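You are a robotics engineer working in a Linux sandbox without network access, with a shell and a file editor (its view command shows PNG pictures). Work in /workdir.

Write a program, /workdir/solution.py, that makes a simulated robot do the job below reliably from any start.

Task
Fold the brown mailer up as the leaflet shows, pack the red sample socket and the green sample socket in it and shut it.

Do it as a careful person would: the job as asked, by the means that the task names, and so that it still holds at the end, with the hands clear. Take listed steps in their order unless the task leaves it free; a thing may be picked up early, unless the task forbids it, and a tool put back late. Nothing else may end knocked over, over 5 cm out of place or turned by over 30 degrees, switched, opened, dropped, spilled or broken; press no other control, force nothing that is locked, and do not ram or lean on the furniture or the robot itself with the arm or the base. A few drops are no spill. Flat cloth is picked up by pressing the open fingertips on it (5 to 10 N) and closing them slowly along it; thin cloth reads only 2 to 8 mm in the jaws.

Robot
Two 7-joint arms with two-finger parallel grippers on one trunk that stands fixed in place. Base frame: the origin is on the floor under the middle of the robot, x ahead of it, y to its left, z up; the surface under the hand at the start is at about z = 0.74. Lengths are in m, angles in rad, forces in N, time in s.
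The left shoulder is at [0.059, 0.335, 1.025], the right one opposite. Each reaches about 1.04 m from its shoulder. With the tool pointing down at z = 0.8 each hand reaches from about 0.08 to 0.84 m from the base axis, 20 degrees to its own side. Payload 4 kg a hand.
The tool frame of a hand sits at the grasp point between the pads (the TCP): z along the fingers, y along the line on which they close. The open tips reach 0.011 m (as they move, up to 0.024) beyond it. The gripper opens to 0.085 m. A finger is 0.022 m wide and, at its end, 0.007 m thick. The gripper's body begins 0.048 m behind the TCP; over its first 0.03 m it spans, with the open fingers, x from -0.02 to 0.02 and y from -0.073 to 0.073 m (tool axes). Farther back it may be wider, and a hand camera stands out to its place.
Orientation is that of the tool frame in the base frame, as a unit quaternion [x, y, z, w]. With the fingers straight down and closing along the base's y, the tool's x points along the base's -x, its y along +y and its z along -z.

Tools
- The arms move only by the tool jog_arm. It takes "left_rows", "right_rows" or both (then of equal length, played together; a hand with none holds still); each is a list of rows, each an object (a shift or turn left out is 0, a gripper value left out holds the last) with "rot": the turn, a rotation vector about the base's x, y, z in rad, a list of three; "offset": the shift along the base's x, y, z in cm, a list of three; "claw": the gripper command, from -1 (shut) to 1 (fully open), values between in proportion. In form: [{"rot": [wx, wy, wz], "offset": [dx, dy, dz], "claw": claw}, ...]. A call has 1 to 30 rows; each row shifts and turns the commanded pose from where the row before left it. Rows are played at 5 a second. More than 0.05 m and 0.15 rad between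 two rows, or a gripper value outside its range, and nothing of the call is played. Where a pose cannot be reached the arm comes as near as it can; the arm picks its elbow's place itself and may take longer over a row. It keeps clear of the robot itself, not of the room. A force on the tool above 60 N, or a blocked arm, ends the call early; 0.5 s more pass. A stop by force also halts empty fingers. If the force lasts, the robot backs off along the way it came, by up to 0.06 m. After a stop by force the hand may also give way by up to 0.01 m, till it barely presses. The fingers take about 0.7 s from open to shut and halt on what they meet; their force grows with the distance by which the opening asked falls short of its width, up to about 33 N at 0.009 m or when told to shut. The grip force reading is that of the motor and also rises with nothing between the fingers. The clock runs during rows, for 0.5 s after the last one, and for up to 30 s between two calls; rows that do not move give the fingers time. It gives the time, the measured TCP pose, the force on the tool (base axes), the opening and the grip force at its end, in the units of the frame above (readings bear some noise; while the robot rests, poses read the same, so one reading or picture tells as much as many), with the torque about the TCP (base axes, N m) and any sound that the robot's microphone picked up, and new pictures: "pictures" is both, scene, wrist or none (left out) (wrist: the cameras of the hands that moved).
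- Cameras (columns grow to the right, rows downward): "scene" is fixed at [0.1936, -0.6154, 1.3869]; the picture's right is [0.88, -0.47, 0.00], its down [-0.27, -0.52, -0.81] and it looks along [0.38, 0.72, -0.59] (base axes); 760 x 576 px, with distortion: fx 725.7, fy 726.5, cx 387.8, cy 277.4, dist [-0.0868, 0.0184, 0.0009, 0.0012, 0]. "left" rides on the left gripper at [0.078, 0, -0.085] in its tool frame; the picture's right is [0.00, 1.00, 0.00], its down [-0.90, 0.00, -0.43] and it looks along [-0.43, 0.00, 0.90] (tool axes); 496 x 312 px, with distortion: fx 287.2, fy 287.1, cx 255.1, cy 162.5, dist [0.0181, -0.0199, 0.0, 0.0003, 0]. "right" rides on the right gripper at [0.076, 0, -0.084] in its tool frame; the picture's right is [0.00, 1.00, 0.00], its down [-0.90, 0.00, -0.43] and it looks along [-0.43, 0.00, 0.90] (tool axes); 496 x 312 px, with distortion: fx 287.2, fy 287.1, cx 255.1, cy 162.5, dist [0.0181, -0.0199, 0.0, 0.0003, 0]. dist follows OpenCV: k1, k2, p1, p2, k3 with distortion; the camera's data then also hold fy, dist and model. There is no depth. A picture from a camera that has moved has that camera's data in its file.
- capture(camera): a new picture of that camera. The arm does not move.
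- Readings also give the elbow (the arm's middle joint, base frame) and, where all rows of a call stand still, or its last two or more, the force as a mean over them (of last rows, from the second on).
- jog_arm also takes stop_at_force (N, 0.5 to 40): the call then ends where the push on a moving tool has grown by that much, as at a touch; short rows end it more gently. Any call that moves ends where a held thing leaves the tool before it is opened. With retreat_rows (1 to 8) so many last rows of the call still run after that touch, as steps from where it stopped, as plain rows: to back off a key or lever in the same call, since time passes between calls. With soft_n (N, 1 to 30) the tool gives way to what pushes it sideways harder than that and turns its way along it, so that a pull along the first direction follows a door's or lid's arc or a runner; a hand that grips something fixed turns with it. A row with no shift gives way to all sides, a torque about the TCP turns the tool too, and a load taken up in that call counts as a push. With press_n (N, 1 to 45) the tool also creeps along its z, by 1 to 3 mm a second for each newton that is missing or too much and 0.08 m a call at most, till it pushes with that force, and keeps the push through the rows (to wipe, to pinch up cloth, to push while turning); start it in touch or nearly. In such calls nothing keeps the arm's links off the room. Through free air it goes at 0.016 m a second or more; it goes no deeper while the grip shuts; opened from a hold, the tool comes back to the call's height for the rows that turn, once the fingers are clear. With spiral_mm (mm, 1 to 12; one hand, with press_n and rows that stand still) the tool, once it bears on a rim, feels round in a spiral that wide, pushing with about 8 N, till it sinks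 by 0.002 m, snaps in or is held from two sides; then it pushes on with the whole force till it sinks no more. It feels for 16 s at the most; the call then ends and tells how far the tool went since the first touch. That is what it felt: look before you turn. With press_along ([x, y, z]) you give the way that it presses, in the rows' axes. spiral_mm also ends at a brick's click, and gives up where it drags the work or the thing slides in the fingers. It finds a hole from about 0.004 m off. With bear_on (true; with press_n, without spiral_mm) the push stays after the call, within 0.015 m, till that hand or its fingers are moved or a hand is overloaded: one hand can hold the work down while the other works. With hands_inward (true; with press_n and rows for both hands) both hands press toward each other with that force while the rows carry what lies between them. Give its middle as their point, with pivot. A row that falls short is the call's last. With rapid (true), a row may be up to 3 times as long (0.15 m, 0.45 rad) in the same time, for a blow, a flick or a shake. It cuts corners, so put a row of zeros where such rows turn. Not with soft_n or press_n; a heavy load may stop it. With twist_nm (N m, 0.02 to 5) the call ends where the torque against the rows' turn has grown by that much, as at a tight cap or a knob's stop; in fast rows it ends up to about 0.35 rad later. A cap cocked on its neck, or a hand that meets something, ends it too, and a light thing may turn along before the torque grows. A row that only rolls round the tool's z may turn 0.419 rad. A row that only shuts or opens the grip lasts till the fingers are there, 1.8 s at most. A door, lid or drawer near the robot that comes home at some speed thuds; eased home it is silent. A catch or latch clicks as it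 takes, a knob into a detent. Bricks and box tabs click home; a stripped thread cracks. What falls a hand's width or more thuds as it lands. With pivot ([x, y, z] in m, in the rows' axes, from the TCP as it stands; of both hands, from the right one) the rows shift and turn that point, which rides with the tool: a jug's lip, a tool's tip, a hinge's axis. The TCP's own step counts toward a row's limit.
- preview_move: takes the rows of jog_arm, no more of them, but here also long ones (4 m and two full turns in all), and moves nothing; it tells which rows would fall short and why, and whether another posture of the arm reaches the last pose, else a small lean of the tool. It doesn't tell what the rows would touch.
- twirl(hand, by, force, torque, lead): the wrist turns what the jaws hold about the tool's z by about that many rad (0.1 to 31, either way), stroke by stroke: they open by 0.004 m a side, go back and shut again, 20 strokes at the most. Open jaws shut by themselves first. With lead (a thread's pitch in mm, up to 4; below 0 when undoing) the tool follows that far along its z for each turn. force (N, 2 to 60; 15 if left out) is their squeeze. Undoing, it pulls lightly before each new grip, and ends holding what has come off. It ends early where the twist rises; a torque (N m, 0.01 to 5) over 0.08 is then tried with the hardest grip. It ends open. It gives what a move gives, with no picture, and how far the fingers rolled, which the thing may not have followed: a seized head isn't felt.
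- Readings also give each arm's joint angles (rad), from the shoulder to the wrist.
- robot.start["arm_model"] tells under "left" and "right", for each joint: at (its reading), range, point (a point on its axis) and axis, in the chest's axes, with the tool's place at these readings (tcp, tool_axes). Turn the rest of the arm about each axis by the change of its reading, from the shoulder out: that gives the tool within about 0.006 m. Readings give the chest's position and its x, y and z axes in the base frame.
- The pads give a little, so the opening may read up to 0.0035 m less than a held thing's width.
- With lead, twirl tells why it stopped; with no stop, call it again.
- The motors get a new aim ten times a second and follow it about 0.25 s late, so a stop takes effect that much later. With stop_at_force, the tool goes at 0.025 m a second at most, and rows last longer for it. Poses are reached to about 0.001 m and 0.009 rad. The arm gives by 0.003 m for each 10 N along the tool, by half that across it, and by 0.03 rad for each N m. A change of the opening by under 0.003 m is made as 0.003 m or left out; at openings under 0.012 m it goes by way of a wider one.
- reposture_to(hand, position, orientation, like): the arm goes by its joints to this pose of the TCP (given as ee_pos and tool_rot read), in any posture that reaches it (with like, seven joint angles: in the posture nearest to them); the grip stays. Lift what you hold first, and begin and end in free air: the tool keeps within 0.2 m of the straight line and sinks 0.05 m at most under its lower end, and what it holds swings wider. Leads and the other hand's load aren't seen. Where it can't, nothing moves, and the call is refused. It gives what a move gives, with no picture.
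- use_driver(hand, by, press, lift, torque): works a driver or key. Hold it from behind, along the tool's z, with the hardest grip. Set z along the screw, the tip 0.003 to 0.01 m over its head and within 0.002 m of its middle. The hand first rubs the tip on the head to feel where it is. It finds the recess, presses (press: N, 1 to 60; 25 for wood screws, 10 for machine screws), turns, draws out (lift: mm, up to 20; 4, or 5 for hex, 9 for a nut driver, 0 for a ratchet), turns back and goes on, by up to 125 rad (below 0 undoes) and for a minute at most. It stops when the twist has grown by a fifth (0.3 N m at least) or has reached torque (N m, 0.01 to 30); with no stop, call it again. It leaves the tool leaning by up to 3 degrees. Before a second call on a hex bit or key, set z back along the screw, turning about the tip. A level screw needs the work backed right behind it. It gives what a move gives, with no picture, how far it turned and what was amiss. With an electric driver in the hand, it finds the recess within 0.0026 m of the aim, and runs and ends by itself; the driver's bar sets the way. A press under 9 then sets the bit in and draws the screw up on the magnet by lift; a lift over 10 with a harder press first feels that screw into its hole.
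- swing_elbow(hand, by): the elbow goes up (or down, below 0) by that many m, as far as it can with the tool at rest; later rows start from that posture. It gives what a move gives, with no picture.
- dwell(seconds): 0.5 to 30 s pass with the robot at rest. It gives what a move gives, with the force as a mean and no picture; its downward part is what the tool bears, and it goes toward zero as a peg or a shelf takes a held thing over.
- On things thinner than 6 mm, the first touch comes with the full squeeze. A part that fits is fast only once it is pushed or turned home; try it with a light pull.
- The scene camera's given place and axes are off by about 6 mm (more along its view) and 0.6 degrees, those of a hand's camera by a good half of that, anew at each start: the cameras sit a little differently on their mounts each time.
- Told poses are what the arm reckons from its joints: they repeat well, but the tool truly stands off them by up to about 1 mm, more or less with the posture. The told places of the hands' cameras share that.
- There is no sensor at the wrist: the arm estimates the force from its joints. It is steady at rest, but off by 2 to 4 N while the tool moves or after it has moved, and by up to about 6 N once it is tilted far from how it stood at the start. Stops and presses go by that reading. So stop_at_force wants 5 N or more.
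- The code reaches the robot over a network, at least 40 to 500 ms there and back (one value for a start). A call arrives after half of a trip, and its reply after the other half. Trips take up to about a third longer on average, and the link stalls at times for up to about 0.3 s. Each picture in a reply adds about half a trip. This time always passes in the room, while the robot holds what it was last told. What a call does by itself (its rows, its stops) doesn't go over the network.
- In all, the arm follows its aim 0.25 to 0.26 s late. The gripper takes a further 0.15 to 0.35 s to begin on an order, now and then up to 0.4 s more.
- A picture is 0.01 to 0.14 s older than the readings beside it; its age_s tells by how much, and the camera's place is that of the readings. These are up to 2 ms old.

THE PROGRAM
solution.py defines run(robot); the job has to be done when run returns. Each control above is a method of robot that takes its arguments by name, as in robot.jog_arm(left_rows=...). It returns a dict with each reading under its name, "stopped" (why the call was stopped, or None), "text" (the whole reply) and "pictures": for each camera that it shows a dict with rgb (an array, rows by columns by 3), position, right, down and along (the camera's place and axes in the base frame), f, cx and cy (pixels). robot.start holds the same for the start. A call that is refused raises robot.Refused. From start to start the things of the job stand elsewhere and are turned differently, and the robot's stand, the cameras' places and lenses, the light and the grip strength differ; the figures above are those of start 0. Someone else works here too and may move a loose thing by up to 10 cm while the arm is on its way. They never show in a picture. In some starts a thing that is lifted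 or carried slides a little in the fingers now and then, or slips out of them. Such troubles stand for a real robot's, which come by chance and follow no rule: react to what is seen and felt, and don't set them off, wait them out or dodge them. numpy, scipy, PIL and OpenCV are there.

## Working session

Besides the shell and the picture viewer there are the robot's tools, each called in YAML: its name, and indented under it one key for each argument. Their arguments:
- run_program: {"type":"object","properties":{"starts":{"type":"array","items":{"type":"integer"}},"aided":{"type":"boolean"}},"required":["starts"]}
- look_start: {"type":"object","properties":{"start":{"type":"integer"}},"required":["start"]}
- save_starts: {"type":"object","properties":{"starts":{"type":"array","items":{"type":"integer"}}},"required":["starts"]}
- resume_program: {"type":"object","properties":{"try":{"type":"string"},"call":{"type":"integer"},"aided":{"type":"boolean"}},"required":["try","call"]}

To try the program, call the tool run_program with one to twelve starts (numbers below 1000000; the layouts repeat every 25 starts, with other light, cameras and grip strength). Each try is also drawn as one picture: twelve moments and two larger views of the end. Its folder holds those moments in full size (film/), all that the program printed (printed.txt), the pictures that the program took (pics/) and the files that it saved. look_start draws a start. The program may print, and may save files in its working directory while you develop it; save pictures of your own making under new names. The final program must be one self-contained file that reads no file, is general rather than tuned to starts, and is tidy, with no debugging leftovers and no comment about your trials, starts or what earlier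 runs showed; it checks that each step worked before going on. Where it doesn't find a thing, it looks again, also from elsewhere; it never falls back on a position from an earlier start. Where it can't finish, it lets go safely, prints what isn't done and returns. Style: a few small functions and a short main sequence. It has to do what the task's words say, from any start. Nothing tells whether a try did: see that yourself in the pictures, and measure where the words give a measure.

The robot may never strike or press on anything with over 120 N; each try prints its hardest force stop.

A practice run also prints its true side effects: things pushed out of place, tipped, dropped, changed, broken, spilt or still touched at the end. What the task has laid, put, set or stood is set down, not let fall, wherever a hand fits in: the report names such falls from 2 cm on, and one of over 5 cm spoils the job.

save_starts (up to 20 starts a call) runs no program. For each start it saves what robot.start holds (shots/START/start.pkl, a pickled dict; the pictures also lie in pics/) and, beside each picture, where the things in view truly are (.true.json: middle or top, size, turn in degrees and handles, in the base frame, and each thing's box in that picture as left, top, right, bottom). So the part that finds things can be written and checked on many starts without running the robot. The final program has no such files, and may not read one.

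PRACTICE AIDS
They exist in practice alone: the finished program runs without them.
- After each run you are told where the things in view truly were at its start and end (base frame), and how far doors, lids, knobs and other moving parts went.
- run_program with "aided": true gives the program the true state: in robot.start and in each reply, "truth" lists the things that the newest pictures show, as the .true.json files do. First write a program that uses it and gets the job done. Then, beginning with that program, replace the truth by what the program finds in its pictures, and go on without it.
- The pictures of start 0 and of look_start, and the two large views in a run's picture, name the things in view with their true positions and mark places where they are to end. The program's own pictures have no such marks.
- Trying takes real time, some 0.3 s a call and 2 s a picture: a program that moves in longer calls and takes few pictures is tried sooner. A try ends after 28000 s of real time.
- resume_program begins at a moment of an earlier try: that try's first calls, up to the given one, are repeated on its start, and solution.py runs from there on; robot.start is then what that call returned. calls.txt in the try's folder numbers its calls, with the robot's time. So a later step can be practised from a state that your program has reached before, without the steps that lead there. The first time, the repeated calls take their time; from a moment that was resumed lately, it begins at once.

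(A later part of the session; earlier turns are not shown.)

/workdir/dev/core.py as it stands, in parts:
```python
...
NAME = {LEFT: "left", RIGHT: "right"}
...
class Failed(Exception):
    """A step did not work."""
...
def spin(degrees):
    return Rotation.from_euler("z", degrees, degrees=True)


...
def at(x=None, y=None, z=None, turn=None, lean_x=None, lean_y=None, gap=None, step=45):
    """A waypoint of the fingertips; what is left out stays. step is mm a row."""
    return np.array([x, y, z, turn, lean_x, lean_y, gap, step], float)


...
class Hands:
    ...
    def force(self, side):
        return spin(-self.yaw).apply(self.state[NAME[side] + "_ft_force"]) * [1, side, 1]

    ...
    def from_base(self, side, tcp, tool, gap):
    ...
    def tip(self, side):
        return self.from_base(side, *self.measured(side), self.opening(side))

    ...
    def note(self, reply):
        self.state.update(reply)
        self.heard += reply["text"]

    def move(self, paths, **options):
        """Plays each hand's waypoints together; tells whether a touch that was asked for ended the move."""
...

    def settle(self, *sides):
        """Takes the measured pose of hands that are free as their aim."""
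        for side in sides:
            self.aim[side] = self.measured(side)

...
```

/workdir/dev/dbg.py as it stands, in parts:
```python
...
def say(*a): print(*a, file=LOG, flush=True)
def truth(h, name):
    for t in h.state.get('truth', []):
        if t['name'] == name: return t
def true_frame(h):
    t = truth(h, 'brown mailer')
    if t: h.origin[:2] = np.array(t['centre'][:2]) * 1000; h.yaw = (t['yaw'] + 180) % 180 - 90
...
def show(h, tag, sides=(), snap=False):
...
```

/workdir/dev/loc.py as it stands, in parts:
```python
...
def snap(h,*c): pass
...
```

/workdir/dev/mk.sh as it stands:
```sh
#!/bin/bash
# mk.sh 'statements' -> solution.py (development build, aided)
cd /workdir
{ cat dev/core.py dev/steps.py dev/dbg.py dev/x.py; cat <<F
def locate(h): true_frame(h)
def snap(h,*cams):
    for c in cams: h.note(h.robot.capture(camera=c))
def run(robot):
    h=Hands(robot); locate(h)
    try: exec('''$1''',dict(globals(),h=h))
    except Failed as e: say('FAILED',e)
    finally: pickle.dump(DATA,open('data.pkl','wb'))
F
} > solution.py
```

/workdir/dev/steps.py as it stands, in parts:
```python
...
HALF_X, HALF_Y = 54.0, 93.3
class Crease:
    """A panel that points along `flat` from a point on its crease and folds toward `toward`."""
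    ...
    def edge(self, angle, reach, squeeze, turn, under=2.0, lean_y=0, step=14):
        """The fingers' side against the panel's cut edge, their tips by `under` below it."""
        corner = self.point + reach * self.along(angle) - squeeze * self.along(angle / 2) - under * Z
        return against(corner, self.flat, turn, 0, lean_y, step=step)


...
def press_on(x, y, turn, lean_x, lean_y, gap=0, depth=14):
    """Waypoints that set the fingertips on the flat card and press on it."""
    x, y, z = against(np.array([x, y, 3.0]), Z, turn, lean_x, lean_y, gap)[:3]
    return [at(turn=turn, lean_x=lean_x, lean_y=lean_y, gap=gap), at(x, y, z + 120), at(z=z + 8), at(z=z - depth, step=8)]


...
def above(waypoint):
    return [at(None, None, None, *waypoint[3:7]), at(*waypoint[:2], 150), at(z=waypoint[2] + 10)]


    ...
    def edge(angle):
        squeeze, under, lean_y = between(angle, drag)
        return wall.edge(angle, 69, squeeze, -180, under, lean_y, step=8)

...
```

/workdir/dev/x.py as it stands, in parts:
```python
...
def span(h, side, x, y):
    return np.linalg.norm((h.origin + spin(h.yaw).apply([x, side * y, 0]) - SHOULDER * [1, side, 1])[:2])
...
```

run_program:
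  starts: [18,11,13,8]
  aided: true

```text
start 18: the program ran to its end; ended at 16 s after 6 calls; force stops 0; side effects: none; picture: runs/034_start18/film.png
truly, at the start (base frame, m): brown mailer middle [0.303, 0.088, 0.741], turned -101.0 degrees; red sample socket middle [0.468, 0.349, 0.768], turned 77.0 degrees; brown mailer inside top [0.307, 0.087, 0.743], turned -101.0 degrees; green sample socket middle [0.575, -0.112, 0.768], turned -12.0 degrees; socket lid middle [0.464, 0.35, 0.794], turned to -0.0 degrees (shut 0.0, open 115.0); caged glass middle [0.413, -0.245, 0.794], turned 0.0 degrees; lantern leaflet middle [0.677, -0.41, 0.873], turned -90.0 degrees; yellow plug middle [0.394, 0.492, 0.746], turned 90.0 degrees; socket lid middle [0.576, -0.108, 0.794], turned to -0.0 degrees (shut 0.0, open 115.0); brown mailer left inner wall middle [0.343, 0.287, 0.741], turned to 0.0 degrees (shut 90.0, open 0.0); new bulb middle [0.263, -0.385, 0.781], turned -90.0 degrees; green plug middle [0.342, 0.492, 0.746], turned 90.0 degrees; brown mailer left wall top middle [0.336, 0.251, 0.741], turned to 0.0 degrees (shut 90.0, open 0.0); brown mailer left back ear middle [0.411, 0.182, 0.741], turned to 0.0 degrees (shut 90.0, open 0.0); brown mailer left lid wing middle [0.496, 0.159, 0.741], turned to 0.0 degrees (shut 90.0, open 0.0); blackened bulb middle [0.263, -0.445, 0.781], turned -90.0 degrees
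truly, at the end (base frame, m): brown mailer middle [0.303, 0.088, 0.741], turned -101.0 degrees; red sample socket middle [0.468, 0.349, 0.768], turned 77.0 degrees; brown mailer inside top [0.307, 0.087, 0.743], turned -101.0 degrees; green sample socket middle [0.575, -0.112, 0.768], turned -12.0 degrees; brown mailer right wall top middle [0.27, -0.075, 0.741], turned to 0.0 degrees (shut 90.0, open 0.0); brown mailer left wall top middle [0.336, 0.251, 0.741], turned to 0.0 degrees (shut 90.0, open 0.0); brown mailer right inner wall middle [0.263, -0.111, 0.741], turned to 0.0 degrees (shut 90.0, open 0.0); brown mailer left inner wall middle [0.343, 0.287, 0.741], turned to 0.0 degrees (shut 90.0, open 0.0); brown mailer right outer wall middle [0.277, -0.037, 0.741], turned to -0.0 degrees (shut 90.0, open 0.0); brown mailer left outer wall middle [0.328, 0.213, 0.741], turned to -0.0 degrees (shut 90.0, open 0.0); socket lid middle [0.464, 0.35, 0.794], turned to -0.0 degrees (shut 0.0, open 115.0); brown mailer left front ear middle [0.24, 0.217, 0.741], turned to -0.0 degrees (shut 90.0, open 0.0); brown mailer right front ear middle [0.195, -0.006, 0.741], turned to -0.0 degrees (shut 90.0, open 0.0); brown mailer right back ear middle [0.366, -0.041, 0.741], turned to 0.0 degrees (shut 90.0, open 0.0); brown mailer left back ear middle [0.411, 0.182, 0.741], turned to 0.0 degrees (shut 90.0, open 0.0); thumb nut middle [0.263, -0.225, 0.747], turned -90.0 degrees
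truly, parts that move: socket lid turns from 0 (shut) to 115 (open) degrees: -0 at the start, -0 to -0 on the way, -0 at the end; socket lid turns from 0 (shut) to 115 (open) degrees: -0 at the start, -0 to -0 on the way, -0 at the end; brown mailer left inner wall turns from 90 (shut) to 0 (open) degrees: 0 at the start, 0 to 0 on the way, 0 at the end; brown mailer left wall top turns from 90 (shut) to 0 (open) degrees: 0 at the start, 0 to 0 on the way, 0 at the end; brown mailer left back ear turns from 90 (shut) to 0 (open) degrees: 0 at the start, 0 to 0 on the way, 0 at the end; brown mailer left lid wing turns from 90 (shut) to 0 (open) degrees: 0 at the start, 0 to 0 on the way, 0 at the end; brown mailer right wall top turns from 90 (shut) to 0 (open) degrees: 0 at the start, 0 to 0 on the way, 0 at the end; brown mailer right inner wall turns from 90 (shut) to 0 (open) degrees: 0 at the start, 0 to 0 on the way, 0 at the end

start 11: the program crashed; ended at 114 s after 44 calls; force stops 0; side effects: none; picture: runs/034_start11/film.png
truly, at the start (base frame, m): brown mailer middle [0.325, 0.025, 0.741], turned -79.0 degrees; red sample socket middle [0.602, 0.233, 0.768], turned 128.0 degrees; brown mailer inside top [0.329, 0.026, 0.743], turned -79.0 degrees; green sample socket middle [0.528, -0.239, 0.768], turned 135.0 degrees; socket lid middle [0.525, -0.242, 0.794], turned to -0.0 degrees (shut 0.0, open 115.0); socket lid middle [0.599, 0.23, 0.794], turned to -0.0 degrees (shut 0.0, open 115.0); brown mailer left lid wing middle [0.476, 0.165, 0.741], turned to 0.0 degrees (shut 90.0, open 0.0); brown mailer lid middle [0.497, 0.059, 0.741], turned to -0.0 degrees (shut 90.0, open 0.0); brown mailer tuck flap middle [0.579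, 0.075, 0.741], turned to -0.0 degrees (shut 90.0, open 0.0); brown mailer left back ear middle [0.389, 0.154, 0.741], turned to 0.0 degrees (shut 90.0, open 0.0); brown mailer right inner wall middle [0.365, -0.174, 0.741], turned to 0.0 degrees (shut 90.0, open 0.0); brown mailer right back ear middle [0.433, -0.07, 0.741], turned to 0.0 degrees (shut 90.0, open 0.0); brown mailer back wall middle [0.412, 0.042, 0.741], turned to -0.0 degrees (shut 90.0, open 0.0); brown mailer right lid wing middle [0.518, -0.046, 0.741], turned to 0.0 degrees (shut 90.0, open 0.0); caged glass middle [0.413, -0.395, 0.794], turned 0.0 degrees; brown mailer right wall top middle [0.357, -0.138, 0.741], turned to 0.0 degrees (shut 90.0, open 0.0)
truly, at the end (base frame, m): brown mailer middle [0.327, 0.025, 0.742], turned -77.0 degrees; red sample socket middle [0.602, 0.233, 0.768], turned 128.0 degrees; brown mailer inside top [0.331, 0.026, 0.743], turned -77.0 degrees; green sample socket middle [0.528, -0.239, 0.768], turned 135.0 degrees; brown mailer right front ear middle [0.293, -0.099, 0.774], turned to -1.1 degrees (shut 90.0, open 0.0); brown mailer left front ear middle [0.243, 0.123, 0.774], turned to -1.1 degrees (shut 90.0, open 0.0); brown mailer left lid wing middle [0.442, 0.161, 0.825], turned to 1.4 degrees (shut 90.0, open 0.0); brown mailer right lid wing middle [0.49, -0.048, 0.824], turned to -0.0 degrees (shut 90.0, open 0.0); brown mailer right wall top middle [0.364, -0.136, 0.742], turned to -0.0 degrees (shut 90.0, open 0.0); brown mailer left wall top middle [0.291, 0.187, 0.742], turned to -0.0 degrees (shut 90.0, open 0.0); brown mailer left back ear middle [0.379, 0.154, 0.764], turned to 0.0 degrees (shut 90.0, open 0.0); brown mailer right inner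 wall middle [0.372, -0.173, 0.742], turned to -0.0 degrees (shut 90.0, open 0.0); brown mailer right back ear middle [0.429, -0.069, 0.764], turned to 0.0 degrees (shut 90.0, open 0.0); brown mailer left inner wall middle [0.283, 0.223, 0.742], turned to -0.0 degrees (shut 90.0, open 0.0); brown mailer left outer wall middle [0.299, 0.15, 0.742], turned to 0.1 degrees (shut 90.0, open 0.0); brown mailer right outer wall middle [0.355, -0.1, 0.742], turned to 0.0 degrees (shut 90.0, open 0.0)
truly, parts that move: socket lid turns from 0 (shut) to 115 (open) degrees: -0 at the start, -0 to -0 on the way, -0 at the end; socket lid turns from 0 (shut) to 115 (open) degrees: -0 at the start, -0 to -0 on the way, -0 at the end; brown mailer left lid wing turns from 90 (shut) to 0 (open) degrees: 0 at the start, 0 to 7.4 on the way, 1.4 at the end; brown mailer lid turns from 90 (shut) to 0 (open) degrees: -0 at the start, -0.7 to 15.2 on the way, 1.9 at the end; brown mailer tuck flap turns from 90 (shut) to 0 (open) degrees: -0 at the start, -0 to 0.1 on the way, 0.1 at the end; brown mailer left back ear turns from 90 (shut) to 0 (open) degrees: 0 at the start, 0 to 0 on the way, 0 at the end; brown mailer right inner wall turns from 90 (shut) to 0 (open) degrees: 0 at the start, 0 to 0 on the way, -0 at the end; brown mailer right back ear turns from 90 (shut) to 0 (open) degrees: 0 at the start, 0 to 0 on the way, 0 at the end
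Traceback (most recent call last):
  File "solution.py", line 561, in run
    try: exec('''walls(h); ears(h); sides(h); packing(h); shutting(h)''',dict(globals(),h=h))
         ~~~~^^^^^^^^^^^^^^^^^^^^^^^^^^^^^^^^^^^^^^^^^^^^^^^^^^^^^^^^^^^^^^^^^^^^^^^^^^^^^^^^
  File "<string>", line 1, in <module>
  File "solution.py", line 540, in walls
    ensure(h, 'back1', lambda k: raise_back_wall(h, side, 2 * k), lambda: ANG['back wall'] > 35)
    ~~~~~~^^^^^^^^^^^^^^^^^^^^^^^^^^^^^^^^^^^^^^^^^^^^^^^^^^^^^^^^^^^^^^^^^^^^^^^^^^^^^^^^^^^^^^
  File "solution.py", line 510, in ensure
    if done(): return
       ~~~~^^
  File "solution.py", line 540, in <lambda>
    ensure(h, 'back1', lambda k: raise_back_wall(h, side, 2 * k), lambda: ANG['back wall'] > 35)
                                                                          ~~~^^^^^^^^^^^^^
KeyError: 'back wall'

start 13: the program crashed; ended at 73 s after 27 calls; force stops 0; side effects: none; picture: runs/034_start13/film.png
truly, at the start (base frame, m): brown mailer middle [0.484, -0.017, 0.741], turned -120.0 degrees; red sample socket middle [0.67, 0.194, 0.768], turned -81.0 degrees; brown mailer inside top [0.488, -0.019, 0.743], turned -120.0 degrees; green sample socket middle [0.592, -0.279, 0.768], turned 131.0 degrees; socket lid middle [0.589, -0.282, 0.794], turned to -0.0 degrees (shut 0.0, open 115.0); socket lid middle [0.674, 0.195, 0.794], turned to -0.0 degrees (shut 0.0, open 115.0); brown mailer right back ear middle [0.503, -0.159, 0.741], turned to 0.0 degrees (shut 90.0, open 0.0); brown mailer left front ear middle [0.466, 0.125, 0.741], turned to -0.0 degrees (shut 90.0, open 0.0); brown mailer right lid wing middle [0.582, -0.198, 0.741], turned to 0.0 degrees (shut 90.0, open 0.0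); brown mailer left inner wall middle [0.586, 0.159, 0.741], turned to 0.0 degrees (shut 90.0, open 0.0); brown mailer left wall top middle [0.567, 0.127, 0.741], turned to 0.0 degrees (shut 90.0, open 0.0); yellow plug middle [0.494, 0.342, 0.746], turned 90.0 degrees; brown mailer right outer wall middle [0.42, -0.128, 0.741], turned to -0.0 degrees (shut 90.0, open 0.0); brown mailer left outer wall middle [0.548, 0.094, 0.741], turned to -0.0 degrees (shut 90.0, open 0.0); brown mailer right wall top middle [0.401, -0.16, 0.741], turned to 0.0 degrees (shut 90.0, open 0.0); green plug middle [0.442, 0.342, 0.746], turned 90.0 degrees
truly, at the end (base frame, m): brown mailer middle [0.486, -0.018, 0.741], turned -119.0 degrees; red sample socket middle [0.67, 0.194, 0.768], turned -81.0 degrees; brown mailer inside top [0.49, -0.02, 0.743], turned -119.0 degrees; green sample socket middle [0.592, -0.279, 0.768], turned 131.0 degrees; socket lid middle [0.674, 0.195, 0.794], turned to -0.0 degrees (shut 0.0, open 115.0); brown mailer right wall top middle [0.405, -0.163, 0.742], turned to -0.0 degrees (shut 90.0, open 0.0); brown mailer left wall top middle [0.567, 0.127, 0.742], turned to -0.0 degrees (shut 90.0, open 0.0); brown mailer right inner wall middle [0.387, -0.196, 0.742], turned to -0.0 degrees (shut 90.0, open 0.0); brown mailer left inner wall middle [0.585, 0.159, 0.742], turned to -0.0 degrees (shut 90.0, open 0.0); brown mailer right outer wall middle [0.424, -0.13, 0.742], turned to 0.0 degrees (shut 90.0, open 0.0); brown mailer left outer wall middle [0.548, 0.094, 0.742], turned to 0.0 degrees (shut 90.0, open 0.0); brown mailer right front ear middle [0.355, -0.075, 0.742], turned to 0.0 degrees (shut 90.0, open 0.0); brown mailer left front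 ear middle [0.465, 0.124, 0.742], turned to 0.0 degrees (shut 90.0, open 0.0); brown mailer left back ear middle [0.618, 0.039, 0.742], turned to 0.0 degrees (shut 90.0, open 0.0); brown mailer right back ear middle [0.507, -0.16, 0.742], turned to 0.0 degrees (shut 90.0, open 0.0); socket lid middle [0.589, -0.282, 0.794], turned to -0.0 degrees (shut 0.0, open 115.0)
truly, parts that move: socket lid turns from 0 (shut) to 115 (open) degrees: -0 at the start, -0 to -0 on the way, -0 at the end; socket lid turns from 0 (shut) to 115 (open) degrees: -0 at the start, -0 to -0 on the way, -0 at the end; brown mailer right back ear turns from 90 (shut) to 0 (open) degrees: 0 at the start, 0 to 0 on the way, 0 at the end; brown mailer left front ear turns from 90 (shut) to 0 (open) degrees: -0 at the start, -0 to -0 on the way, 0 at the end; brown mailer right lid wing turns from 90 (shut) to 0 (open) degrees: 0 at the start, 0 to 0 on the way, 0 at the end; brown mailer left inner wall turns from 90 (shut) to 0 (open) degrees: 0 at the start, 0 to 0 on the way, -0 at the end; brown mailer left wall top turns from 90 (shut) to 0 (open) degrees: 0 at the start, 0 to 0 on the way, -0 at the end; brown mailer right outer wall turns from 90 (shut) to 0 (open) degrees: -0 at the start, -0 to -0 on the way, 0 at the end
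Traceback (most recent call last):
  File "solution.py", line 561, in run
    try: exec('''walls(h); ears(h); sides(h); packing(h); shutting(h)''',dict(globals(),h=h))
         ~~~~^^^^^^^^^^^^^^^^^^^^^^^^^^^^^^^^^^^^^^^^^^^^^^^^^^^^^^^^^^^^^^^^^^^^^^^^^^^^^^^^
  File "<string>", line 1, in <module>
  File "solution.py", line 537, in walls
    ensure(h, 'front', lambda k: fold_front_wall(h, side, 2 * k), lambda: ANG['front wall'] > 68)
    ~~~~~~^^^^^^^^^^^^^^^^^^^^^^^^^^^^^^^^^^^^^^^^^^^^^^^^^^^^^^^^^^^^^^^^^^^^^^^^^^^^^^^^^^^^^^^
  File "solution.py", line 510, in ensure
    if done(): return
       ~~~~^^
  File "solution.py", line 537, in <lambda>
    ensure(h, 'front', lambda k: fold_front_wall(h, side, 2 * k), lambda: ANG['front wall'] > 68)
                                                                          ~~~^^^^^^^^^^^^^^
KeyError: 'front wall'

start 8: the program crashed; ended at 68 s after 26 calls; force stops 0; side effects: none; picture: runs/034_start8/film.png
truly, at the start (base frame, m): brown mailer middle [0.507, 0.011, 0.741], turned -90.0 degrees; red sample socket middle [0.67, 0.226, 0.768], turned 45.0 degrees; brown mailer inside top [0.511, 0.011, 0.743], turned -90.0 degrees; green sample socket middle [0.629, -0.244, 0.768], turned 173.0 degrees; blackened bulb middle [0.413, -0.595, 0.781], turned -90.0 degrees; new bulb middle [0.413, -0.535, 0.781], turned -90.0 degrees; bulb holder middle [0.413, -0.565, 0.75], turned -90.0 degrees; brown mailer left wall top middle [0.507, 0.177, 0.741], turned to 0.0 degrees (shut 90.0, open 0.0); brown mailer left inner wall middle [0.507, 0.214, 0.741], turned to 0.0 degrees (shut 90.0, open 0.0); socket lid middle [0.667, 0.229, 0.794], turned to -0.0 degrees (shut 0.0, open 115.0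); brown mailer left outer wall middle [0.507, 0.139, 0.741], turned to -0.0 degrees (shut 90.0, open 0.0); scrap tray middle [0.528, -0.73, 0.757], turned -90.0 degrees; brown mailer left back ear middle [0.594, 0.125, 0.741], turned to 0.0 degrees (shut 90.0, open 0.0); brown mailer left front ear middle [0.42, 0.125, 0.741], turned to -0.0 degrees (shut 90.0, open 0.0); green plug middle [0.492, 0.342, 0.746], turned 90.0 degrees; yellow plug middle [0.544, 0.342, 0.746], turned 90.0 degrees
truly, at the end (base frame, m): brown mailer middle [0.51, 0.011, 0.742], turned -89.0 degrees; red sample socket middle [0.67, 0.226, 0.768], turned 45.0 degrees; brown mailer inside top [0.514, 0.011, 0.743], turned -89.0 degrees; green sample socket middle [0.629, -0.244, 0.768], turned 173.0 degrees; brown mailer right wall top middle [0.513, -0.155, 0.742], turned to -0.0 degrees (shut 90.0, open 0.0); brown mailer left wall top middle [0.506, 0.177, 0.742], turned to -0.0 degrees (shut 90.0, open 0.0); brown mailer right inner wall middle [0.514, -0.192, 0.742], turned to -0.0 degrees (shut 90.0, open 0.0); brown mailer left inner wall middle [0.505, 0.214, 0.742], turned to -0.0 degrees (shut 90.0, open 0.0); brown mailer right outer wall middle [0.513, -0.117, 0.742], turned to 0.0 degrees (shut 90.0, open 0.0); brown mailer left outer wall middle [0.507, 0.139, 0.742], turned to 0.0 degrees (shut 90.0, open 0.0); socket lid middle [0.628, -0.248, 0.794], turned to -0.0 degrees (shut 0.0, open 115.0); brown mailer right front ear middle [0.425, -0.105, 0.742], turned to 0.0 degrees (shut 90.0, open 0.0); socket lid middle [0.667, 0.229, 0.794], turned to -0.0 degrees (shut 0.0, open 115.0); brown mailer left front ear middle [0.42, 0.123, 0.742], turned to 0.0 degrees (shut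 90.0, open 0.0); brown mailer left back ear middle [0.594, 0.127, 0.742], turned to 0.0 degrees (shut 90.0, open 0.0); brown mailer right back ear middle [0.599, -0.101, 0.742], turned to 0.0 degrees (shut 90.0, open 0.0)
truly, parts that move: brown mailer left wall top turns from 90 (shut) to 0 (open) degrees: 0 at the start, 0 to 0 on the way, -0 at the end; brown mailer left inner wall turns from 90 (shut) to 0 (open) degrees: 0 at the start, 0 to 0 on the way, -0 at the end; socket lid turns from 0 (shut) to 115 (open) degrees: -0 at the start, -0 to -0 on the way, -0 at the end; brown mailer left outer wall turns from 90 (shut) to 0 (open) degrees: -0 at the start, -0 to 0.1 on the way, 0 at the end; brown mailer left back ear turns from 90 (shut) to 0 (open) degrees: 0 at the start, 0 to 0 on the way, 0 at the end; brown mailer left front ear turns from 90 (shut) to 0 (open) degrees: -0 at the start, -0 to -0 on the way, 0 at the end; brown mailer right wall top turns from 90 (shut) to 0 (open) degrees: 0 at the start, 0 to 0 on the way, -0 at the end; brown mailer right inner wall turns from 90 (shut) to 0 (open) degrees: 0 at the start, 0 to 0 on the way, -0 at the end
Traceback (most recent call last):
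  File "solution.py", line 561, in run
    try: exec('''walls(h); ears(h); sides(h); packing(h); shutting(h)''',dict(globals(),h=h))
         ~~~~^^^^^^^^^^^^^^^^^^^^^^^^^^^^^^^^^^^^^^^^^^^^^^^^^^^^^^^^^^^^^^^^^^^^^^^^^^^^^^^^
  File "<string>", line 1, in <module>
  File "solution.py", line 537, in walls
    ensure(h, 'front', lambda k: fold_front_wall(h, side, 2 * k), lambda: ANG['front wall'] > 68)
    ~~~~~~^^^^^^^^^^^^^^^^^^^^^^^^^^^^^^^^^^^^^^^^^^^^^^^^^^^^^^^^^^^^^^^^^^^^^^^^^^^^^^^^^^^^^^^
  File "solution.py", line 510, in ensure
    if done(): return
       ~~~~^^
  File "solution.py", line 537, in <lambda>
    ensure(h, 'front', lambda k: fold_front_wall(h, side, 2 * k), lambda: ANG['front wall'] > 68)
                                                                          ~~~^^^^^^^^^^^^^^
KeyError: 'front wall'
```

```bash
cd /workdir; for s in 18 11 13 8; do echo == $s; cut -c1-230 runs/034_start$s/log.txt; done; grep -n "truth" -A0 runs/034_start8/printed.txt | head
```

```text
== 18
#1  t=5 l(-10,170,231) F(-1,2,1) j63,-172 r(-10,170,230) F(1,0,0) j107,-156 M(0,0,1|0,0) 
#2  t=8 l(-10,170,230) F(-1,1,1) j61,-85 r(-9,170,230) F(0,-0,1) j107,-77 M(0,0,1|0,0) 
#6  t=16 l(-10,170,230) F(0,1,1) j61,173 r(-10,169,230) F(0,1,-0) j107,175 M(0,0,1|0,0) right hand out of reach, approached as far as the arm can: row 2 (row 2: the arm would meet the robot's body; short by 0.0 m and 0.14 rad)
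FAILED a hand cannot reach its place
== 11
#1  t=2 l(-10,170,230) F(1,1,-1) j60,149 r(-10,170,230) F(-1,2,1) j63,130 M(0,0,1|0,0) 
#2  t=3 l(-10,170,230) F(1,0,-1) j61,138 r(-10,170,230) F(0,1,-0) j64,139 M(0,0,1|0,0) 
#6  t=12 l(-10,170,230) F(-0,-2,0) j60,-131 r(-10,171,230) F(0,0,-1) j61,-114 M(0,0,1|0,0) 
LOOK flat [325.  25. 740.] 11.0 
#9 front_wa t=18 l(10,19,6) F(-2,3,34) j25,-24 M(0,0,1|0,0) 
#11 front_wa t=30 r(-142,26,10) F(0,1,-0) j27,80 M(0,0,1|0,0) 
#12 p t=32 r(-133,25,-0) F(-18,3,20) j27,81 M(1,-0,1|0,0) 
#13 p t=36 r(-115,27,43) F(-16,4,6) j36,91 M(3,-1,1|1,0) front=39 
#14 p t=38 r(-143,25,1) F(-1,1,1) j25,78 M(3,-1,1|1,0) front=15 
#15 front_wa t=42 r(-71,25,55) F(-4,2,-1) j28,99 M(3,-1,1|1,0) front=83 
#16 front_wa t=44 r(-22,23,41) F(-4,4,6) j32,104 M(4,-1,1|1,0) front=136 Lfe=-2 Rfe=-2 
#17 wait t=49 M(4,-1,1|1,0) 
#18 front_wa t=51 r(-90,25,120) F(0,1,1) j38,105 M(4,-1,1|1,0) front=79 
#19 front_wa t=53 l(10,20,120) F(0,-2,-0) j43,-30 M(3,-1,2|1,0) 
#20  t=56 l(-10,170,231) F(3,-1,-1) j60,-42 r(-10,170,230) F(-2,2,-1) j67,131 M(3,-1,2|1,0) 
#21  t=59 l(-10,170,231) F(0,-1,-1) j60,-131 r(-10,170,230) F(-2,1,-1) j67,130 M(3,-1,2|1,0) 
#25  t=67 l(-10,170,230) F(-1,-1,-1) j60,138 r(-16,169,230) F(-0,0,1) j62,-115 M(0,0,2|0,0) 
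LOOK front [328.  25. 740.] 12.0 front=79
#29 _back_wa t=78 l(237,103,10) F(0,-0,-0) j45,108 r(-5,-12,4) F(-5,6,34) j30,83 M(0,0,1|0,0) 
#30 p t=80 l(225,103,-0) F(10,-0,4) j41,105 M(0,0,1|0,0) 
#31 p t=85 l(202,104,80) F(6,3,1) j50,107 M(-1,0,1|1,0) back=20 Lwing=7 lid=15 
#32 p t=87 l(236,102,2) F(-1,-2,-1) j44,107 M(-1,0,1|1,0) back=2 Lwing=1 lid=-1 
#33 _back_wa t=93 l(53,104,143) F(1,0,-2) j21,126 M(-1,0,1|1,0) back=90 Lwing=6 lid=9 
#34 wait t=95 M(-1,0,1|1,0) 
#35 _back_wa t=99 l(196,179,231) F(1,-1,-1) j56,136 M(-1,0,1|1,0) back=42 Lwing=1 lid=2 
#36 _back_wa t=101 r(-6,-11,121) F(-0,1,0) j46,98 M(-1,0,2|1,0) 
#37  t=104 l(-10,170,231) F(0,0,-0) j61,116 r(-12,170,230) F(-0,2,-1) j63,144 M(-1,0,2|1,0) 
#38  t=105 l(-9,169,231) F(0,0,-1) j61,136 r(-11,170,230) F(-0,2,-0) j63,143 M(-1,0,2|1,0) 
#42  t=114 l(-6,169,231) F(1,-1,-1) j60,-133 r(-13,170,230) F(-0,2,2) j62,-111 M(0,0,2|0,0) 
LOOK back1 [327.  25. 740.] 13.0 front=79
== 13
#1  t=2 l(-11,170,230) F(1,-2,0) j78,142 r(-10,170,229) F(-0,-0,1) j65,133 M(0,0,1|0,0) 
#2  t=5 l(-10,169,230) F(1,-1,0) j79,169 r(-9,170,230) F(1,-1,2) j65,107 M(0,0,1|0,0) 
#6  t=14 l(-10,170,229) F(0,1,1) j75,-73 r(-10,170,230) F(-1,1,-0) j63,-147 M(0,0,1|0,0) 
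LOOK flat [484. -17. 740.] -30.0 
#9 front_wa t=21 l(10,19,5) F(-6,2,21) j82,8 M(0,0,1|0,0) 
#11 front_wa t=32 r(-143,25,9) F(-1,0,1) j42,69 M(0,0,1|0,0) 
#12 p t=34 r(-132,23,-0) F(-10,0,13) j40,71 M(1,0,1|0,0) 
#13 p t=38 r(-108,24,43) F(0,1,1) j47,76 M(4,0,1|1,0) 
#14 p t=40 r(-145,25,1) F(1,-0,0) j41,69 M(4,0,1|1,0) 
#15 front_wa t=44 r(-71,25,55) F(1,1,0) j33,78 M(4,0,1|1,0) 
#16 front_wa t=46 r(-22,22,39) F(1,-0,2) j34,83 M(4,0,1|1,0) 
#17 wait t=52 M(4,0,1|1,0) 
#18 front_wa t=54 r(-90,25,120) F(-0,1,1) j42,80 M(4,0,1|1,0) 
#19 front_wa t=56 l(10,20,120) F(0,1,1) j94,4 M(2,0,1|1,0) 
#20  t=59 l(-10,169,230) F(1,-3,0) j74,9 r(-10,170,229) F(0,-1,2) j65,104 M(2,0,1|1,0) 
#21  t=62 l(-9,169,230) F(1,-0,0) j75,-73 r(-9,170,229) F(0,-1,2) j65,104 M(2,0,1|1,0) 
#25  t=71 l(-9,170,230) F(0,-1,-0) j79,169 r(-15,170,230) F(0,-1,0) j62,-146 M(0,0,1|0,0) 
LOOK front [486. -18. 740.] -29.0 
== 8
#1  t=4 l(-10,170,230) F(-1,2,-0) j73,138 r(-10,171,229) F(-1,-1,-0) j75,-175 M(0,0,1|0,0) 
#2  t=8 l(-10,170,230) F(-1,2,-0) j73,138 r(-11,170,230) F(0,-0,2) j70,-96 M(0,0,1|0,0) 
#6  t=17 l(-10,170,230) F(-0,1,-1) j68,-103 r(-11,170,229) F(-1,-0,0) j69,148 M(0,0,1|0,0) 
LOOK flat [507.  11. 740.] 0.0 
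#9 front_wa t=24 l(11,19,6) F(-5,6,22) j65,-8 M(0,0,1|0,0) 
#10 front_wa t=28 r(-143,25,10) F(-2,0,0) j35,113 M(0,0,1|0,0) 
#11 p t=31 r(-133,23,-1) F(-15,0,18) j35,114 M(1,0,1|0,0) 
#12 p t=34 r(-108,25,43) F(-2,-1,2) j43,118 M(5,-1,1|1,0) 
#13 p t=36 r(-144,25,1) F(-1,-1,0) j34,112 M(5,-1,1|1,0) 
#14 front_wa t=40 r(-70,25,55) F(-1,-1,1) j37,127 M(5,-1,1|1,0) 
#15 front_wa t=41 r(-21,23,38) F(0,-1,1) j40,130 M(5,-1,1|1,0) 
#16 wait t=47 M(5,-1,1|1,0) 
#17 front_wa t=50 r(-90,25,118) F(-1,-1,1) j44,128 M(5,-1,1|1,0) 
#18 front_wa t=52 l(11,19,121) F(-1,1,-1) j77,-14 M(3,0,2|1,0) 
#19  t=55 l(-10,169,231) F(-0,1,-1) j68,-21 r(-11,169,229) F(-1,-2,-1) j70,144 M(3,0,2|1,0) 
#20  t=58 l(-10,170,230) F(-1,1,-0) j69,-103 r(-11,170,229) F(-2,-2,-1) j70,144 M(3,0,2|1,0) 
#24  t=68 l(-10,170,231) F(-1,1,-1) j72,138 r(-16,169,229) F(-1,-1,1) j69,-100 M(0,0,2|0,0) 
LOOK front [510.  11. 740.] 1.0 
```

```bash
cd /workdir && python3 -c "
import pickle,numpy as np
np.set_printoptions(suppress=True,precision=0,linewidth=200)
for s in range(25):
    d=pickle.load(open(f'shots/{s}/start.pkl','rb'))
    print(s,*[(np.degrees(d[k+'_joint angles']).round().astype(int).tolist(),(np.array(d[k+'_ee_pos'])*1000).round().astype(int).tolist()) for k in('left','right')])
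print(d['arm_model']['left'])
print(d['chest position'] if 'chest position' in d else d.keys())
"; cat dev/kin.py
```

```text
0 ([-6, 21, -26, 86, 9, 75, 159], [489, 238, 1027]) ([-4, 19, -41, 85, 13, 81, 142], [435, -149, 1065])
1 ([-5, 27, -33, 84, 15, 73, 151], [506, 198, 1002]) ([-6, 34, -43, 83, 24, 73, 141], [518, -167, 977])
2 ([-46, 25, 0, 84, 0, 72, -134], [392, 668, 1001]) ([6, 20, -32, 80, 10, 83, 142], [443, -125, 1077])
3 ([24, 27, 58, 90, -24, 76, -144], [492, 433, 1008]) ([49, 27, 0, 83, 0, 70, 131], [374, 39, 982])
4 ([36, 34, 68, 89, -31, 79, -146], [514, 366, 1000]) ([21, 24, -19, 78, 8, 80, 140], [455, -71, 1044])
5 ([-16, 26, -48, 78, 19, 84, 149], [497, 220, 1064]) ([2, 31, -35, 72, 17, 82, 145], [524, -144, 1035])
6 ([-30, 25, -58, 86, 21, 81, 151], [473, 268, 1054]) ([-25, 33, -64, 85, 30, 81, 140], [492, -230, 1024])
7 ([-6, 29, -35, 87, 17, 69, 148], [508, 196, 975]) ([-41, 39, -84, 92, 39, 85, 134], [466, -280, 1020])
8 ([-14, 32, -51, 82, 25, 77, 141], [508, 191, 1006]) ([-45, 25, -2, 87, 1, 68, -137], [403, -653, 978])
9 ([41, 28, 66, 89, -25, 80, -153], [496, 339, 1028]) ([22, 23, -17, 76, 7, 82, 141], [454, -73, 1058])
10 ([1, 34, -39, 74, 21, 80, 141], [526, 135, 1015]) ([-36, 33, -76, 83, 32, 88, 141], [476, -264, 1066])
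11 ([-6, 31, -40, 83, 21, 73, 144], [513, 179, 989]) ([-15, 32, -50, 85, 25, 75, 142], [505, -201, 999])
12 ([-41, 35, -65, 85, 32, 80, 155], [512, 359, 1010]) ([-16, 24, 30, 78, -12, 81, -135], [450, -602, 1048])
13 ([-10, 27, -40, 83, 17, 76, 150], [501, 211, 1019]) ([-13, 31, -51, 80, 24, 80, 142], [509, -192, 1024])
14 ([-26, 27, -58, 83, 23, 82, 147], [485, 245, 1050]) ([-15, 28, -50, 79, 21, 83, 146], [502, -208, 1050])
15 ([-30, 52, -79, 78, 51, 89, 136], [562, 277, 979]) ([-14, 30, -49, 84, 23, 76, 144], [504, -204, 1008])
16 ([-10, 33, -45, 86, 24, 72, 142], [510, 187, 976]) ([-13, 31, -50, 80, 23, 80, 143], [507, -195, 1028])
17 ([-5, 17, -39, 85, 10, 81, 146], [429, 166, 1074]) ([-25, 33, -65, 84, 30, 81, 140], [494, -227, 1027])
18 ([19, 22, 35, 89, -13, 73, -162], [504, 372, 1010]) ([42, 30, 67, 91, -28, 78, -152], [500, -336, 1012])
19 ([3, 28, -27, 78, 12, 77, 150], [516, 170, 1018]) ([-33, 41, -66, 82, 38, 81, 146], [540, -308, 988])
20 ([-10, 23, -32, 89, 13, 72, 156], [489, 236, 1007]) ([-16, 28, -50, 79, 21, 82, 146], [501, -212, 1050])
21 ([-43, 25, 1, 84, 0, 71, -136], [402, 658, 995]) ([-27, 30, -62, 85, 27, 81, 144], [486, -243, 1036])
22 ([-38, 49, -80, 84, 48, 86, 140], [536, 326, 980]) ([-8, 31, -46, 78, 22, 80, 143], [514, -175, 1025])
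23 ([-11, 29, -45, 81, 20, 78, 146], [507, 195, 1024]) ([-54, 24, -9, 81, 4, 75, -135], [375, -683, 1016])
24 ([-48, 24, 0, 84, 0, 72, -132], [379, 679, 1001]) ([-12, 32, -48, 83, 24, 75, 142], [510, -188, 997])
{'at': [-0.83671, 0.42638, -0.00593, 1.46102, 0.00227, 1.25332, -2.31064], 'range': [[-3.05433, 3.05433], [-2.19911, 2.19911], [-3.05433, 3.05433], [0.03491, 2.53073], [-3.05433, 3.05433], [-2.04204, 2.04204], [-3.05433, 3.05433]], 'point': [[0.06, 0.33, -0.1284], [0.056, 0.3336, 0.0], [0.1096, 0.4025, 0.1916], [0.1725, 0.4628, 0.3831], [0.3109, 0.6047, 0.3183], [0.3789, 0.6789, 0.2853], [0.3792, 0.6788, 0.1178]], 'axis': [[0.0, 0.0, -1.0], [-0.7425, 0.6699, 0.0], [0.277, 0.307, 0.9105], [-0.7388, 0.6739, -0.0025], [0.641, 0.7016, -0.3112], [-0.7383, 0.6744, -0.0004], [0.0009, 0.0004, -1.0]], 'slides': [False, False, False, False, False, False, False], 'tcp': [0.3793, 0.6789, -0.0242], 'tool_axes': [[-1.0, 0.0004, -0.0009], [0.0004, 1.0, 0.0004], [0.0009, 0.0004, -1.0]]}
[-0.0001, -0.0001, 1.025]
"""Arm kinematics from arm_model; margin of a tool pose over the elbow's circle."""
import numpy as np,pickle
from scipy.spatial.transform import Rotation as Rot
S=pickle.load(open('/workdir/shots/0/start.pkl','rb')); AM=S['arm_model']; CH=np.array(S['chest position'])
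def rod(a,t):
    K=np.array([[0,-a[2],a[1]],[a[2],0,-a[0]],[-a[1],a[0],0]]); return np.eye(3)+np.sin(t)*K+(1-np.cos(t))*K@K
class Arm:
    def __init__(s,h):
        m=AM[h]; s.at=np.array(m['at']); s.rng=np.array(m['range']); s.pt=np.array(m['point'])+CH; s.ax=np.array(m['axis']); s.ax/=np.linalg.norm(s.ax,axis=1,keepdims=True)
        s.tcp=np.array(m['tcp'])+CH; s.T=np.array(m['tool_axes']).T
    def fk(s,q):
        R=np.eye(3); t=np.zeros(3); pts=[]; axs=[]
        for i in range(7):
            pts.append(R@s.pt[i]+t); axs.append(R@s.ax[i]); Q=rod(axs[-1],q[i]-s.at[i]); R=Q@R; t=Q@(t-pts[-1])+pts[-1]
        return R@s.tcp+t,R@s.T,np.array(pts),np.array(axs)
    def ik(s,p,R,q,n=40):
        q=q.copy(); mid=s.rng.mean(1); half=(s.rng[:,1]-s.rng[:,0])/2
        for _ in range(n):
            t,T,pts,axs=s.fk(q); e=np.r_[p-t,.3*Rot.from_matrix(R@T.T).as_rotvec()]
            J=np.r_[np.cross(axs,t-pts).T,.3*axs.T]; Ji=J.T@np.linalg.inv(J@J.T+1e-4*np.eye(6))
            u=(q-mid)/half; g=-.15*u**9-.02*(q-s.at)*[1,1,1,0,0,0,0]
            q=np.clip(q+np.clip(Ji@e+(np.eye(7)-np.linalg.pinv(J)@J)@g,-.3,.3),*s.rng.T)
        return q,np.linalg.norm(e),pts
```

```bash
cd /workdir
python3 - <<'E'
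import re
s=open('/workdir/dev/core.py').read()
s=s.replace('''    def settle(self, *sides):''','''    def bear_down(self, side, force):
        """Deepens a hand's press until it bears on the work with this force."""
        for _ in range(3):
            missing = force - self.force(side)[2]
            if missing < 4:
                return
            depth = self.from_base(side, *self.aim[side], self.gap[side])[2]
            self.move({side: [at(z=depth - min(missing / 1.7, 10), step=6)]})
        if self.force(side)[2] < force / 2:
            raise Failed("the hand found nothing to press on")

    def ready(self):
        """Brings both arms to the same posture above the table, elbows out and cameras toward the robot."""
        for side in sorted(NAME, key=lambda side: -side * self.aim[side][0][1]):
            self.note(self.robot.reposture_to(hand=NAME[side], position=[0.45, side * 0.2, 1.05], orientation=[0, 1, 0, 0],
                                              like=list(np.radians([-12, 26, -48, 84, 20, 80, 142]))))
            self.heading[side] = -side * 180
            self.settle(side)

    def settle(self, *sides):''')
open('/workdir/dev/core.py','w').write(s)
s=open('/workdir/dev/mk.sh').read()
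s=s.replace('dev/x.py;','dev/x.py dev/e.py;')
open('/workdir/dev/mk.sh','w').write(s)
E
cat > dev/e.py <<'E'
def tr(h, n):
    t = truth(h, 'brown mailer ' + n)
    if t: return t['now']
    for k in ('left', 'right'):
        t = truth(h, f'brown mailer {k} front ear')
        if t: return np.degrees(np.arcsin(np.clip((t['centre'][2] * 1000 - 741.5) / 34.5, -1, 1))).round() + .1
def exp1(h):
    global show
    h.ready(); show(h, 'ready', NAME); quiet = show; show = lambda *a: None
    side = max(NAME, key=lambda s: span(h, s, -134, 25))
    wall = Crease((-HALF_X, 25, 1.5), -X, Z)
    h.move({-side: press_on(20, 25, 0, 22, 22)[:3]})
    h.move({side: above(wall.edge(0, 78, 0, -180))}); snap(h, NAME[side])
    for hold, pre, sq, deep in ((25, 0, 9, 6), (40, 0, 9, 6), (40, 0, 13, 6), (40, 4, 9, 6), (40, 4, 13, 6), (40, 4, 13, 3), (40, 4, 17, 6), (30, 6, 13, 6), (40, 4, 6, 6)):
        true_frame(h)
        p = press_on(20, 25, 0, 22, 22)
        h.move({-side: [at(*p[1][:2], 16), p[3]], side: [at(*wall.edge(0, 78, 0, -180)[:2], 8)]}); h.bear_down(-side, hold)
        h.move({side: [at(z=-deep, step=6)]}); f0 = h.force(side)
        h.move({side: [at(*wall.edge(0, 69, sq, -180)[:2], -deep, step=5)], -side: [at(p[1][0] - pre, step=1.5)]}); f1 = h.force(side); t1 = h.tip(side)[:3]
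        h.move({side: [wall.edge(a, 69, sq, -180, step=step) for a, step in ((3, 2), (8, 4), (12, 7))]})
        t = truth(h, 'brown mailer'); d = spin(-h.yaw).apply(np.array(t['centre']) * 1000 - h.origin)
        say(hold, pre, sq, deep, 'hold', h.force(-side).round(), 'down', f0.round(), 'sq', f1.round(), t1[::2], 'lift', h.force(side).round(), h.tip(side)[[0, 2]], 'ANG', tr(h, 'front wall'), 'M', d[:2].round())
        h.move({side: [wall.edge(8, 69, -10, -180, under=-2)]})
        h.move({-side: [at(z=16, step=10)]})
E
dev/mk.sh 'exp1(h)'
```

```text
(no output)
```

run_program:
  starts: [18,8]
  aided: true

```text
start 18: the program ran to its end; ended at 47 s after 8 calls; force stops 0; side effects: sample box is still touched; picture: runs/035_start18/film.png
truly, at the start (base frame, m): brown mailer middle [0.303, 0.088, 0.741], turned -101.0 degrees; red sample socket middle [0.468, 0.349, 0.768], turned 77.0 degrees; brown mailer inside top [0.307, 0.087, 0.743], turned -101.0 degrees; green sample socket middle [0.575, -0.112, 0.768], turned -12.0 degrees; socket lid middle [0.464, 0.35, 0.794], turned to -0.0 degrees (shut 0.0, open 115.0); caged glass middle [0.413, -0.245, 0.794], turned 0.0 degrees; lantern leaflet middle [0.677, -0.41, 0.873], turned -90.0 degrees; yellow plug middle [0.394, 0.492, 0.746], turned 90.0 degrees; socket lid middle [0.576, -0.108, 0.794], turned to -0.0 degrees (shut 0.0, open 115.0); brown mailer left inner wall middle [0.343, 0.287, 0.741], turned to 0.0 degrees (shut 90.0, open 0.0); new bulb middle [0.263, -0.385, 0.781], turned -90.0 degrees; green plug middle [0.342, 0.492, 0.746], turned 90.0 degrees; brown mailer left wall top middle [0.336, 0.251, 0.741], turned to 0.0 degrees (shut 90.0, open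 0.0); brown mailer left back ear middle [0.411, 0.182, 0.741], turned to 0.0 degrees (shut 90.0, open 0.0); brown mailer left lid wing middle [0.496, 0.159, 0.741], turned to 0.0 degrees (shut 90.0, open 0.0); blackened bulb middle [0.263, -0.445, 0.781], turned -90.0 degrees
truly, at the end (base frame, m): brown mailer middle [0.303, 0.088, 0.741], turned -101.0 degrees; red sample socket middle [0.468, 0.349, 0.768], turned 77.0 degrees; brown mailer inside top [0.307, 0.087, 0.743], turned -101.0 degrees; green sample socket middle [0.575, -0.112, 0.768], turned -12.0 degrees; brown mailer front wall middle [0.216, 0.106, 0.741], turned to 0.0 degrees (shut 90.0, open 0.0); brown mailer back wall middle [0.39, 0.07, 0.741], turned to 0.0 degrees (shut 90.0, open 0.0); brown mailer left outer wall middle [0.328, 0.213, 0.741], turned to 0.0 degrees (shut 90.0, open 0.0); brown mailer right front ear middle [0.195, -0.006, 0.742], turned to 0.0 degrees (shut 90.0, open 0.0); brown mailer left back ear middle [0.411, 0.182, 0.741], turned to 0.0 degrees (shut 90.0, open 0.0); brown mailer left front ear middle [0.24, 0.217, 0.741], turned to 0.0 degrees (shut 90.0, open 0.0); brown mailer left wall top middle [0.336, 0.251, 0.742], turned to -0.0 degrees (shut 90.0, open 0.0); brown mailer right back ear middle [0.366, -0.041, 0.741], turned to 0.0 degrees (shut 90.0, open 0.0); brown mailer right outer wall middle [0.277, -0.037, 0.741], turned to 0.0 degrees (shut 90.0, open 0.0); brown mailer lid middle [0.475, 0.053, 0.742], turned to -0.0 degrees (shut 90.0, open 0.0); brown mailer left lid wing middle [0.496, 0.159, 0.742], turned to 0.0 degrees (shut 90.0, open 0.0); brown mailer left inner wall middle [0.343, 0.287, 0.742], turned to -0.0 degrees (shut 90.0,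 open 0.0)
truly, parts that move: socket lid turns from 0 (shut) to 115 (open) degrees: -0 at the start, -0 to -0 on the way, -0 at the end; socket lid turns from 0 (shut) to 115 (open) degrees: -0 at the start, -0 to -0 on the way, -0 at the end; brown mailer left inner wall turns from 90 (shut) to 0 (open) degrees: 0 at the start, 0 to 0 on the way, -0 at the end; brown mailer left wall top turns from 90 (shut) to 0 (open) degrees: 0 at the start, 0 to 0 on the way, -0 at the end; brown mailer left back ear turns from 90 (shut) to 0 (open) degrees: 0 at the start, 0 to 0 on the way, 0 at the end; brown mailer left lid wing turns from 90 (shut) to 0 (open) degrees: 0 at the start, 0 to 0 on the way, 0 at the end; brown mailer left outer wall turns from 90 (shut) to 0 (open) degrees: -0 at the start, -0 to -0 on the way, 0 at the end; brown mailer back wall turns from 90 (shut) to 0 (open) degrees: -0 at the start, -0 to -0 on the way, 0 at the end

start 8: the program ran to its end; ended at 130 s after 70 calls; force stops 0; side effects: none; picture: runs/035_start8/film.png
truly, at the start (base frame, m): brown mailer middle [0.507, 0.011, 0.741], turned -90.0 degrees; red sample socket middle [0.67, 0.226, 0.768], turned 45.0 degrees; brown mailer inside top [0.511, 0.011, 0.743], turned -90.0 degrees; green sample socket middle [0.629, -0.244, 0.768], turned 173.0 degrees; blackened bulb middle [0.413, -0.595, 0.781], turned -90.0 degrees; new bulb middle [0.413, -0.535, 0.781], turned -90.0 degrees; bulb holder middle [0.413, -0.565, 0.75], turned -90.0 degrees; brown mailer left wall top middle [0.507, 0.177, 0.741], turned to 0.0 degrees (shut 90.0, open 0.0); brown mailer left inner wall middle [0.507, 0.214, 0.741], turned to 0.0 degrees (shut 90.0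, open 0.0); socket lid middle [0.667, 0.229, 0.794], turned to -0.0 degrees (shut 0.0, open 115.0); brown mailer left outer wall middle [0.507, 0.139, 0.741], turned to -0.0 degrees (shut 90.0, open 0.0); scrap tray middle [0.528, -0.73, 0.757], turned -90.0 degrees; brown mailer left back ear middle [0.594, 0.125, 0.741], turned to 0.0 degrees (shut 90.0, open 0.0); brown mailer left front ear middle [0.42, 0.125, 0.741], turned to -0.0 degrees (shut 90.0, open 0.0); green plug middle [0.492, 0.342, 0.746], turned 90.0 degrees; yellow plug middle [0.544, 0.342, 0.746], turned 90.0 degrees
truly, at the end (base frame, m): brown mailer middle [0.512, 0.004, 0.742], turned -84.0 degrees; red sample socket middle [0.67, 0.226, 0.768], turned 45.0 degrees; brown mailer inside top [0.516, 0.004, 0.743], turned -84.0 degrees; green sample socket middle [0.629, -0.244, 0.768], turned 173.0 degrees; brown mailer front wall middle [0.424, -0.005, 0.742], turned to 0.0 degrees (shut 90.0, open 0.0); brown mailer back wall middle [0.6, 0.013, 0.742], turned to 0.0 degrees (shut 90.0, open 0.0); brown mailer left outer wall middle [0.5, 0.131, 0.742], turned to 0.1 degrees (shut 90.0, open 0.0); brown mailer right front ear middle [0.436, -0.118, 0.742], turned to 0.0 degrees (shut 90.0, open 0.0); brown mailer left back ear middle [0.588, 0.126, 0.742], turned to 0.1 degrees (shut 90.0, open 0.0); brown mailer left front ear middle [0.414, 0.109, 0.742], turned to 0.0 degrees (shut 90.0, open 0.0); brown mailer left wall top middle [0.496, 0.169, 0.742], turned to -0.1 degrees (shut 90.0, open 0.0); brown mailer right outer wall middle [0.524, -0.123, 0.742], turned to 0.0 degrees (shut 90.0, open 0.0); brown mailer right back ear middle [0.61, -0.101, 0.742], turned to 0.1 degrees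 (shut 90.0, open 0.0); brown mailer lid middle [0.687, 0.021, 0.742], turned to -0.0 degrees (shut 90.0, open 0.0); brown mailer left lid wing middle [0.676, 0.128, 0.742], turned to 0.1 degrees (shut 90.0, open 0.0); brown mailer left inner wall middle [0.492, 0.206, 0.742], turned to -0.1 degrees (shut 90.0, open 0.0)
truly, parts that move: brown mailer left wall top turns from 90 (shut) to 0 (open) degrees: 0 at the start, -0.2 to 0 on the way, -0.1 at the end; brown mailer left inner wall turns from 90 (shut) to 0 (open) degrees: 0 at the start, -0.1 to 0 on the way, -0.1 at the end; socket lid turns from 0 (shut) to 115 (open) degrees: -0 at the start, -0 to -0 on the way, -0 at the end; brown mailer left outer wall turns from 90 (shut) to 0 (open) degrees: -0 at the start, -0 to 0.6 on the way, 0.1 at the end; brown mailer left back ear turns from 90 (shut) to 0 (open) degrees: 0 at the start, 0 to 0.1 on the way, 0.1 at the end; brown mailer left front ear turns from 90 (shut) to 0 (open) degrees: -0 at the start, -0 to -0 on the way, 0 at the end; socket lid turns from 0 (shut) to 115 (open) degrees: -0 at the start, -0 to -0 on the way, -0 at the end; brown mailer right inner wall turns from 90 (shut) to 0 (open) degrees: 0 at the start, 0 to 0 on the way, 0 at the end
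```

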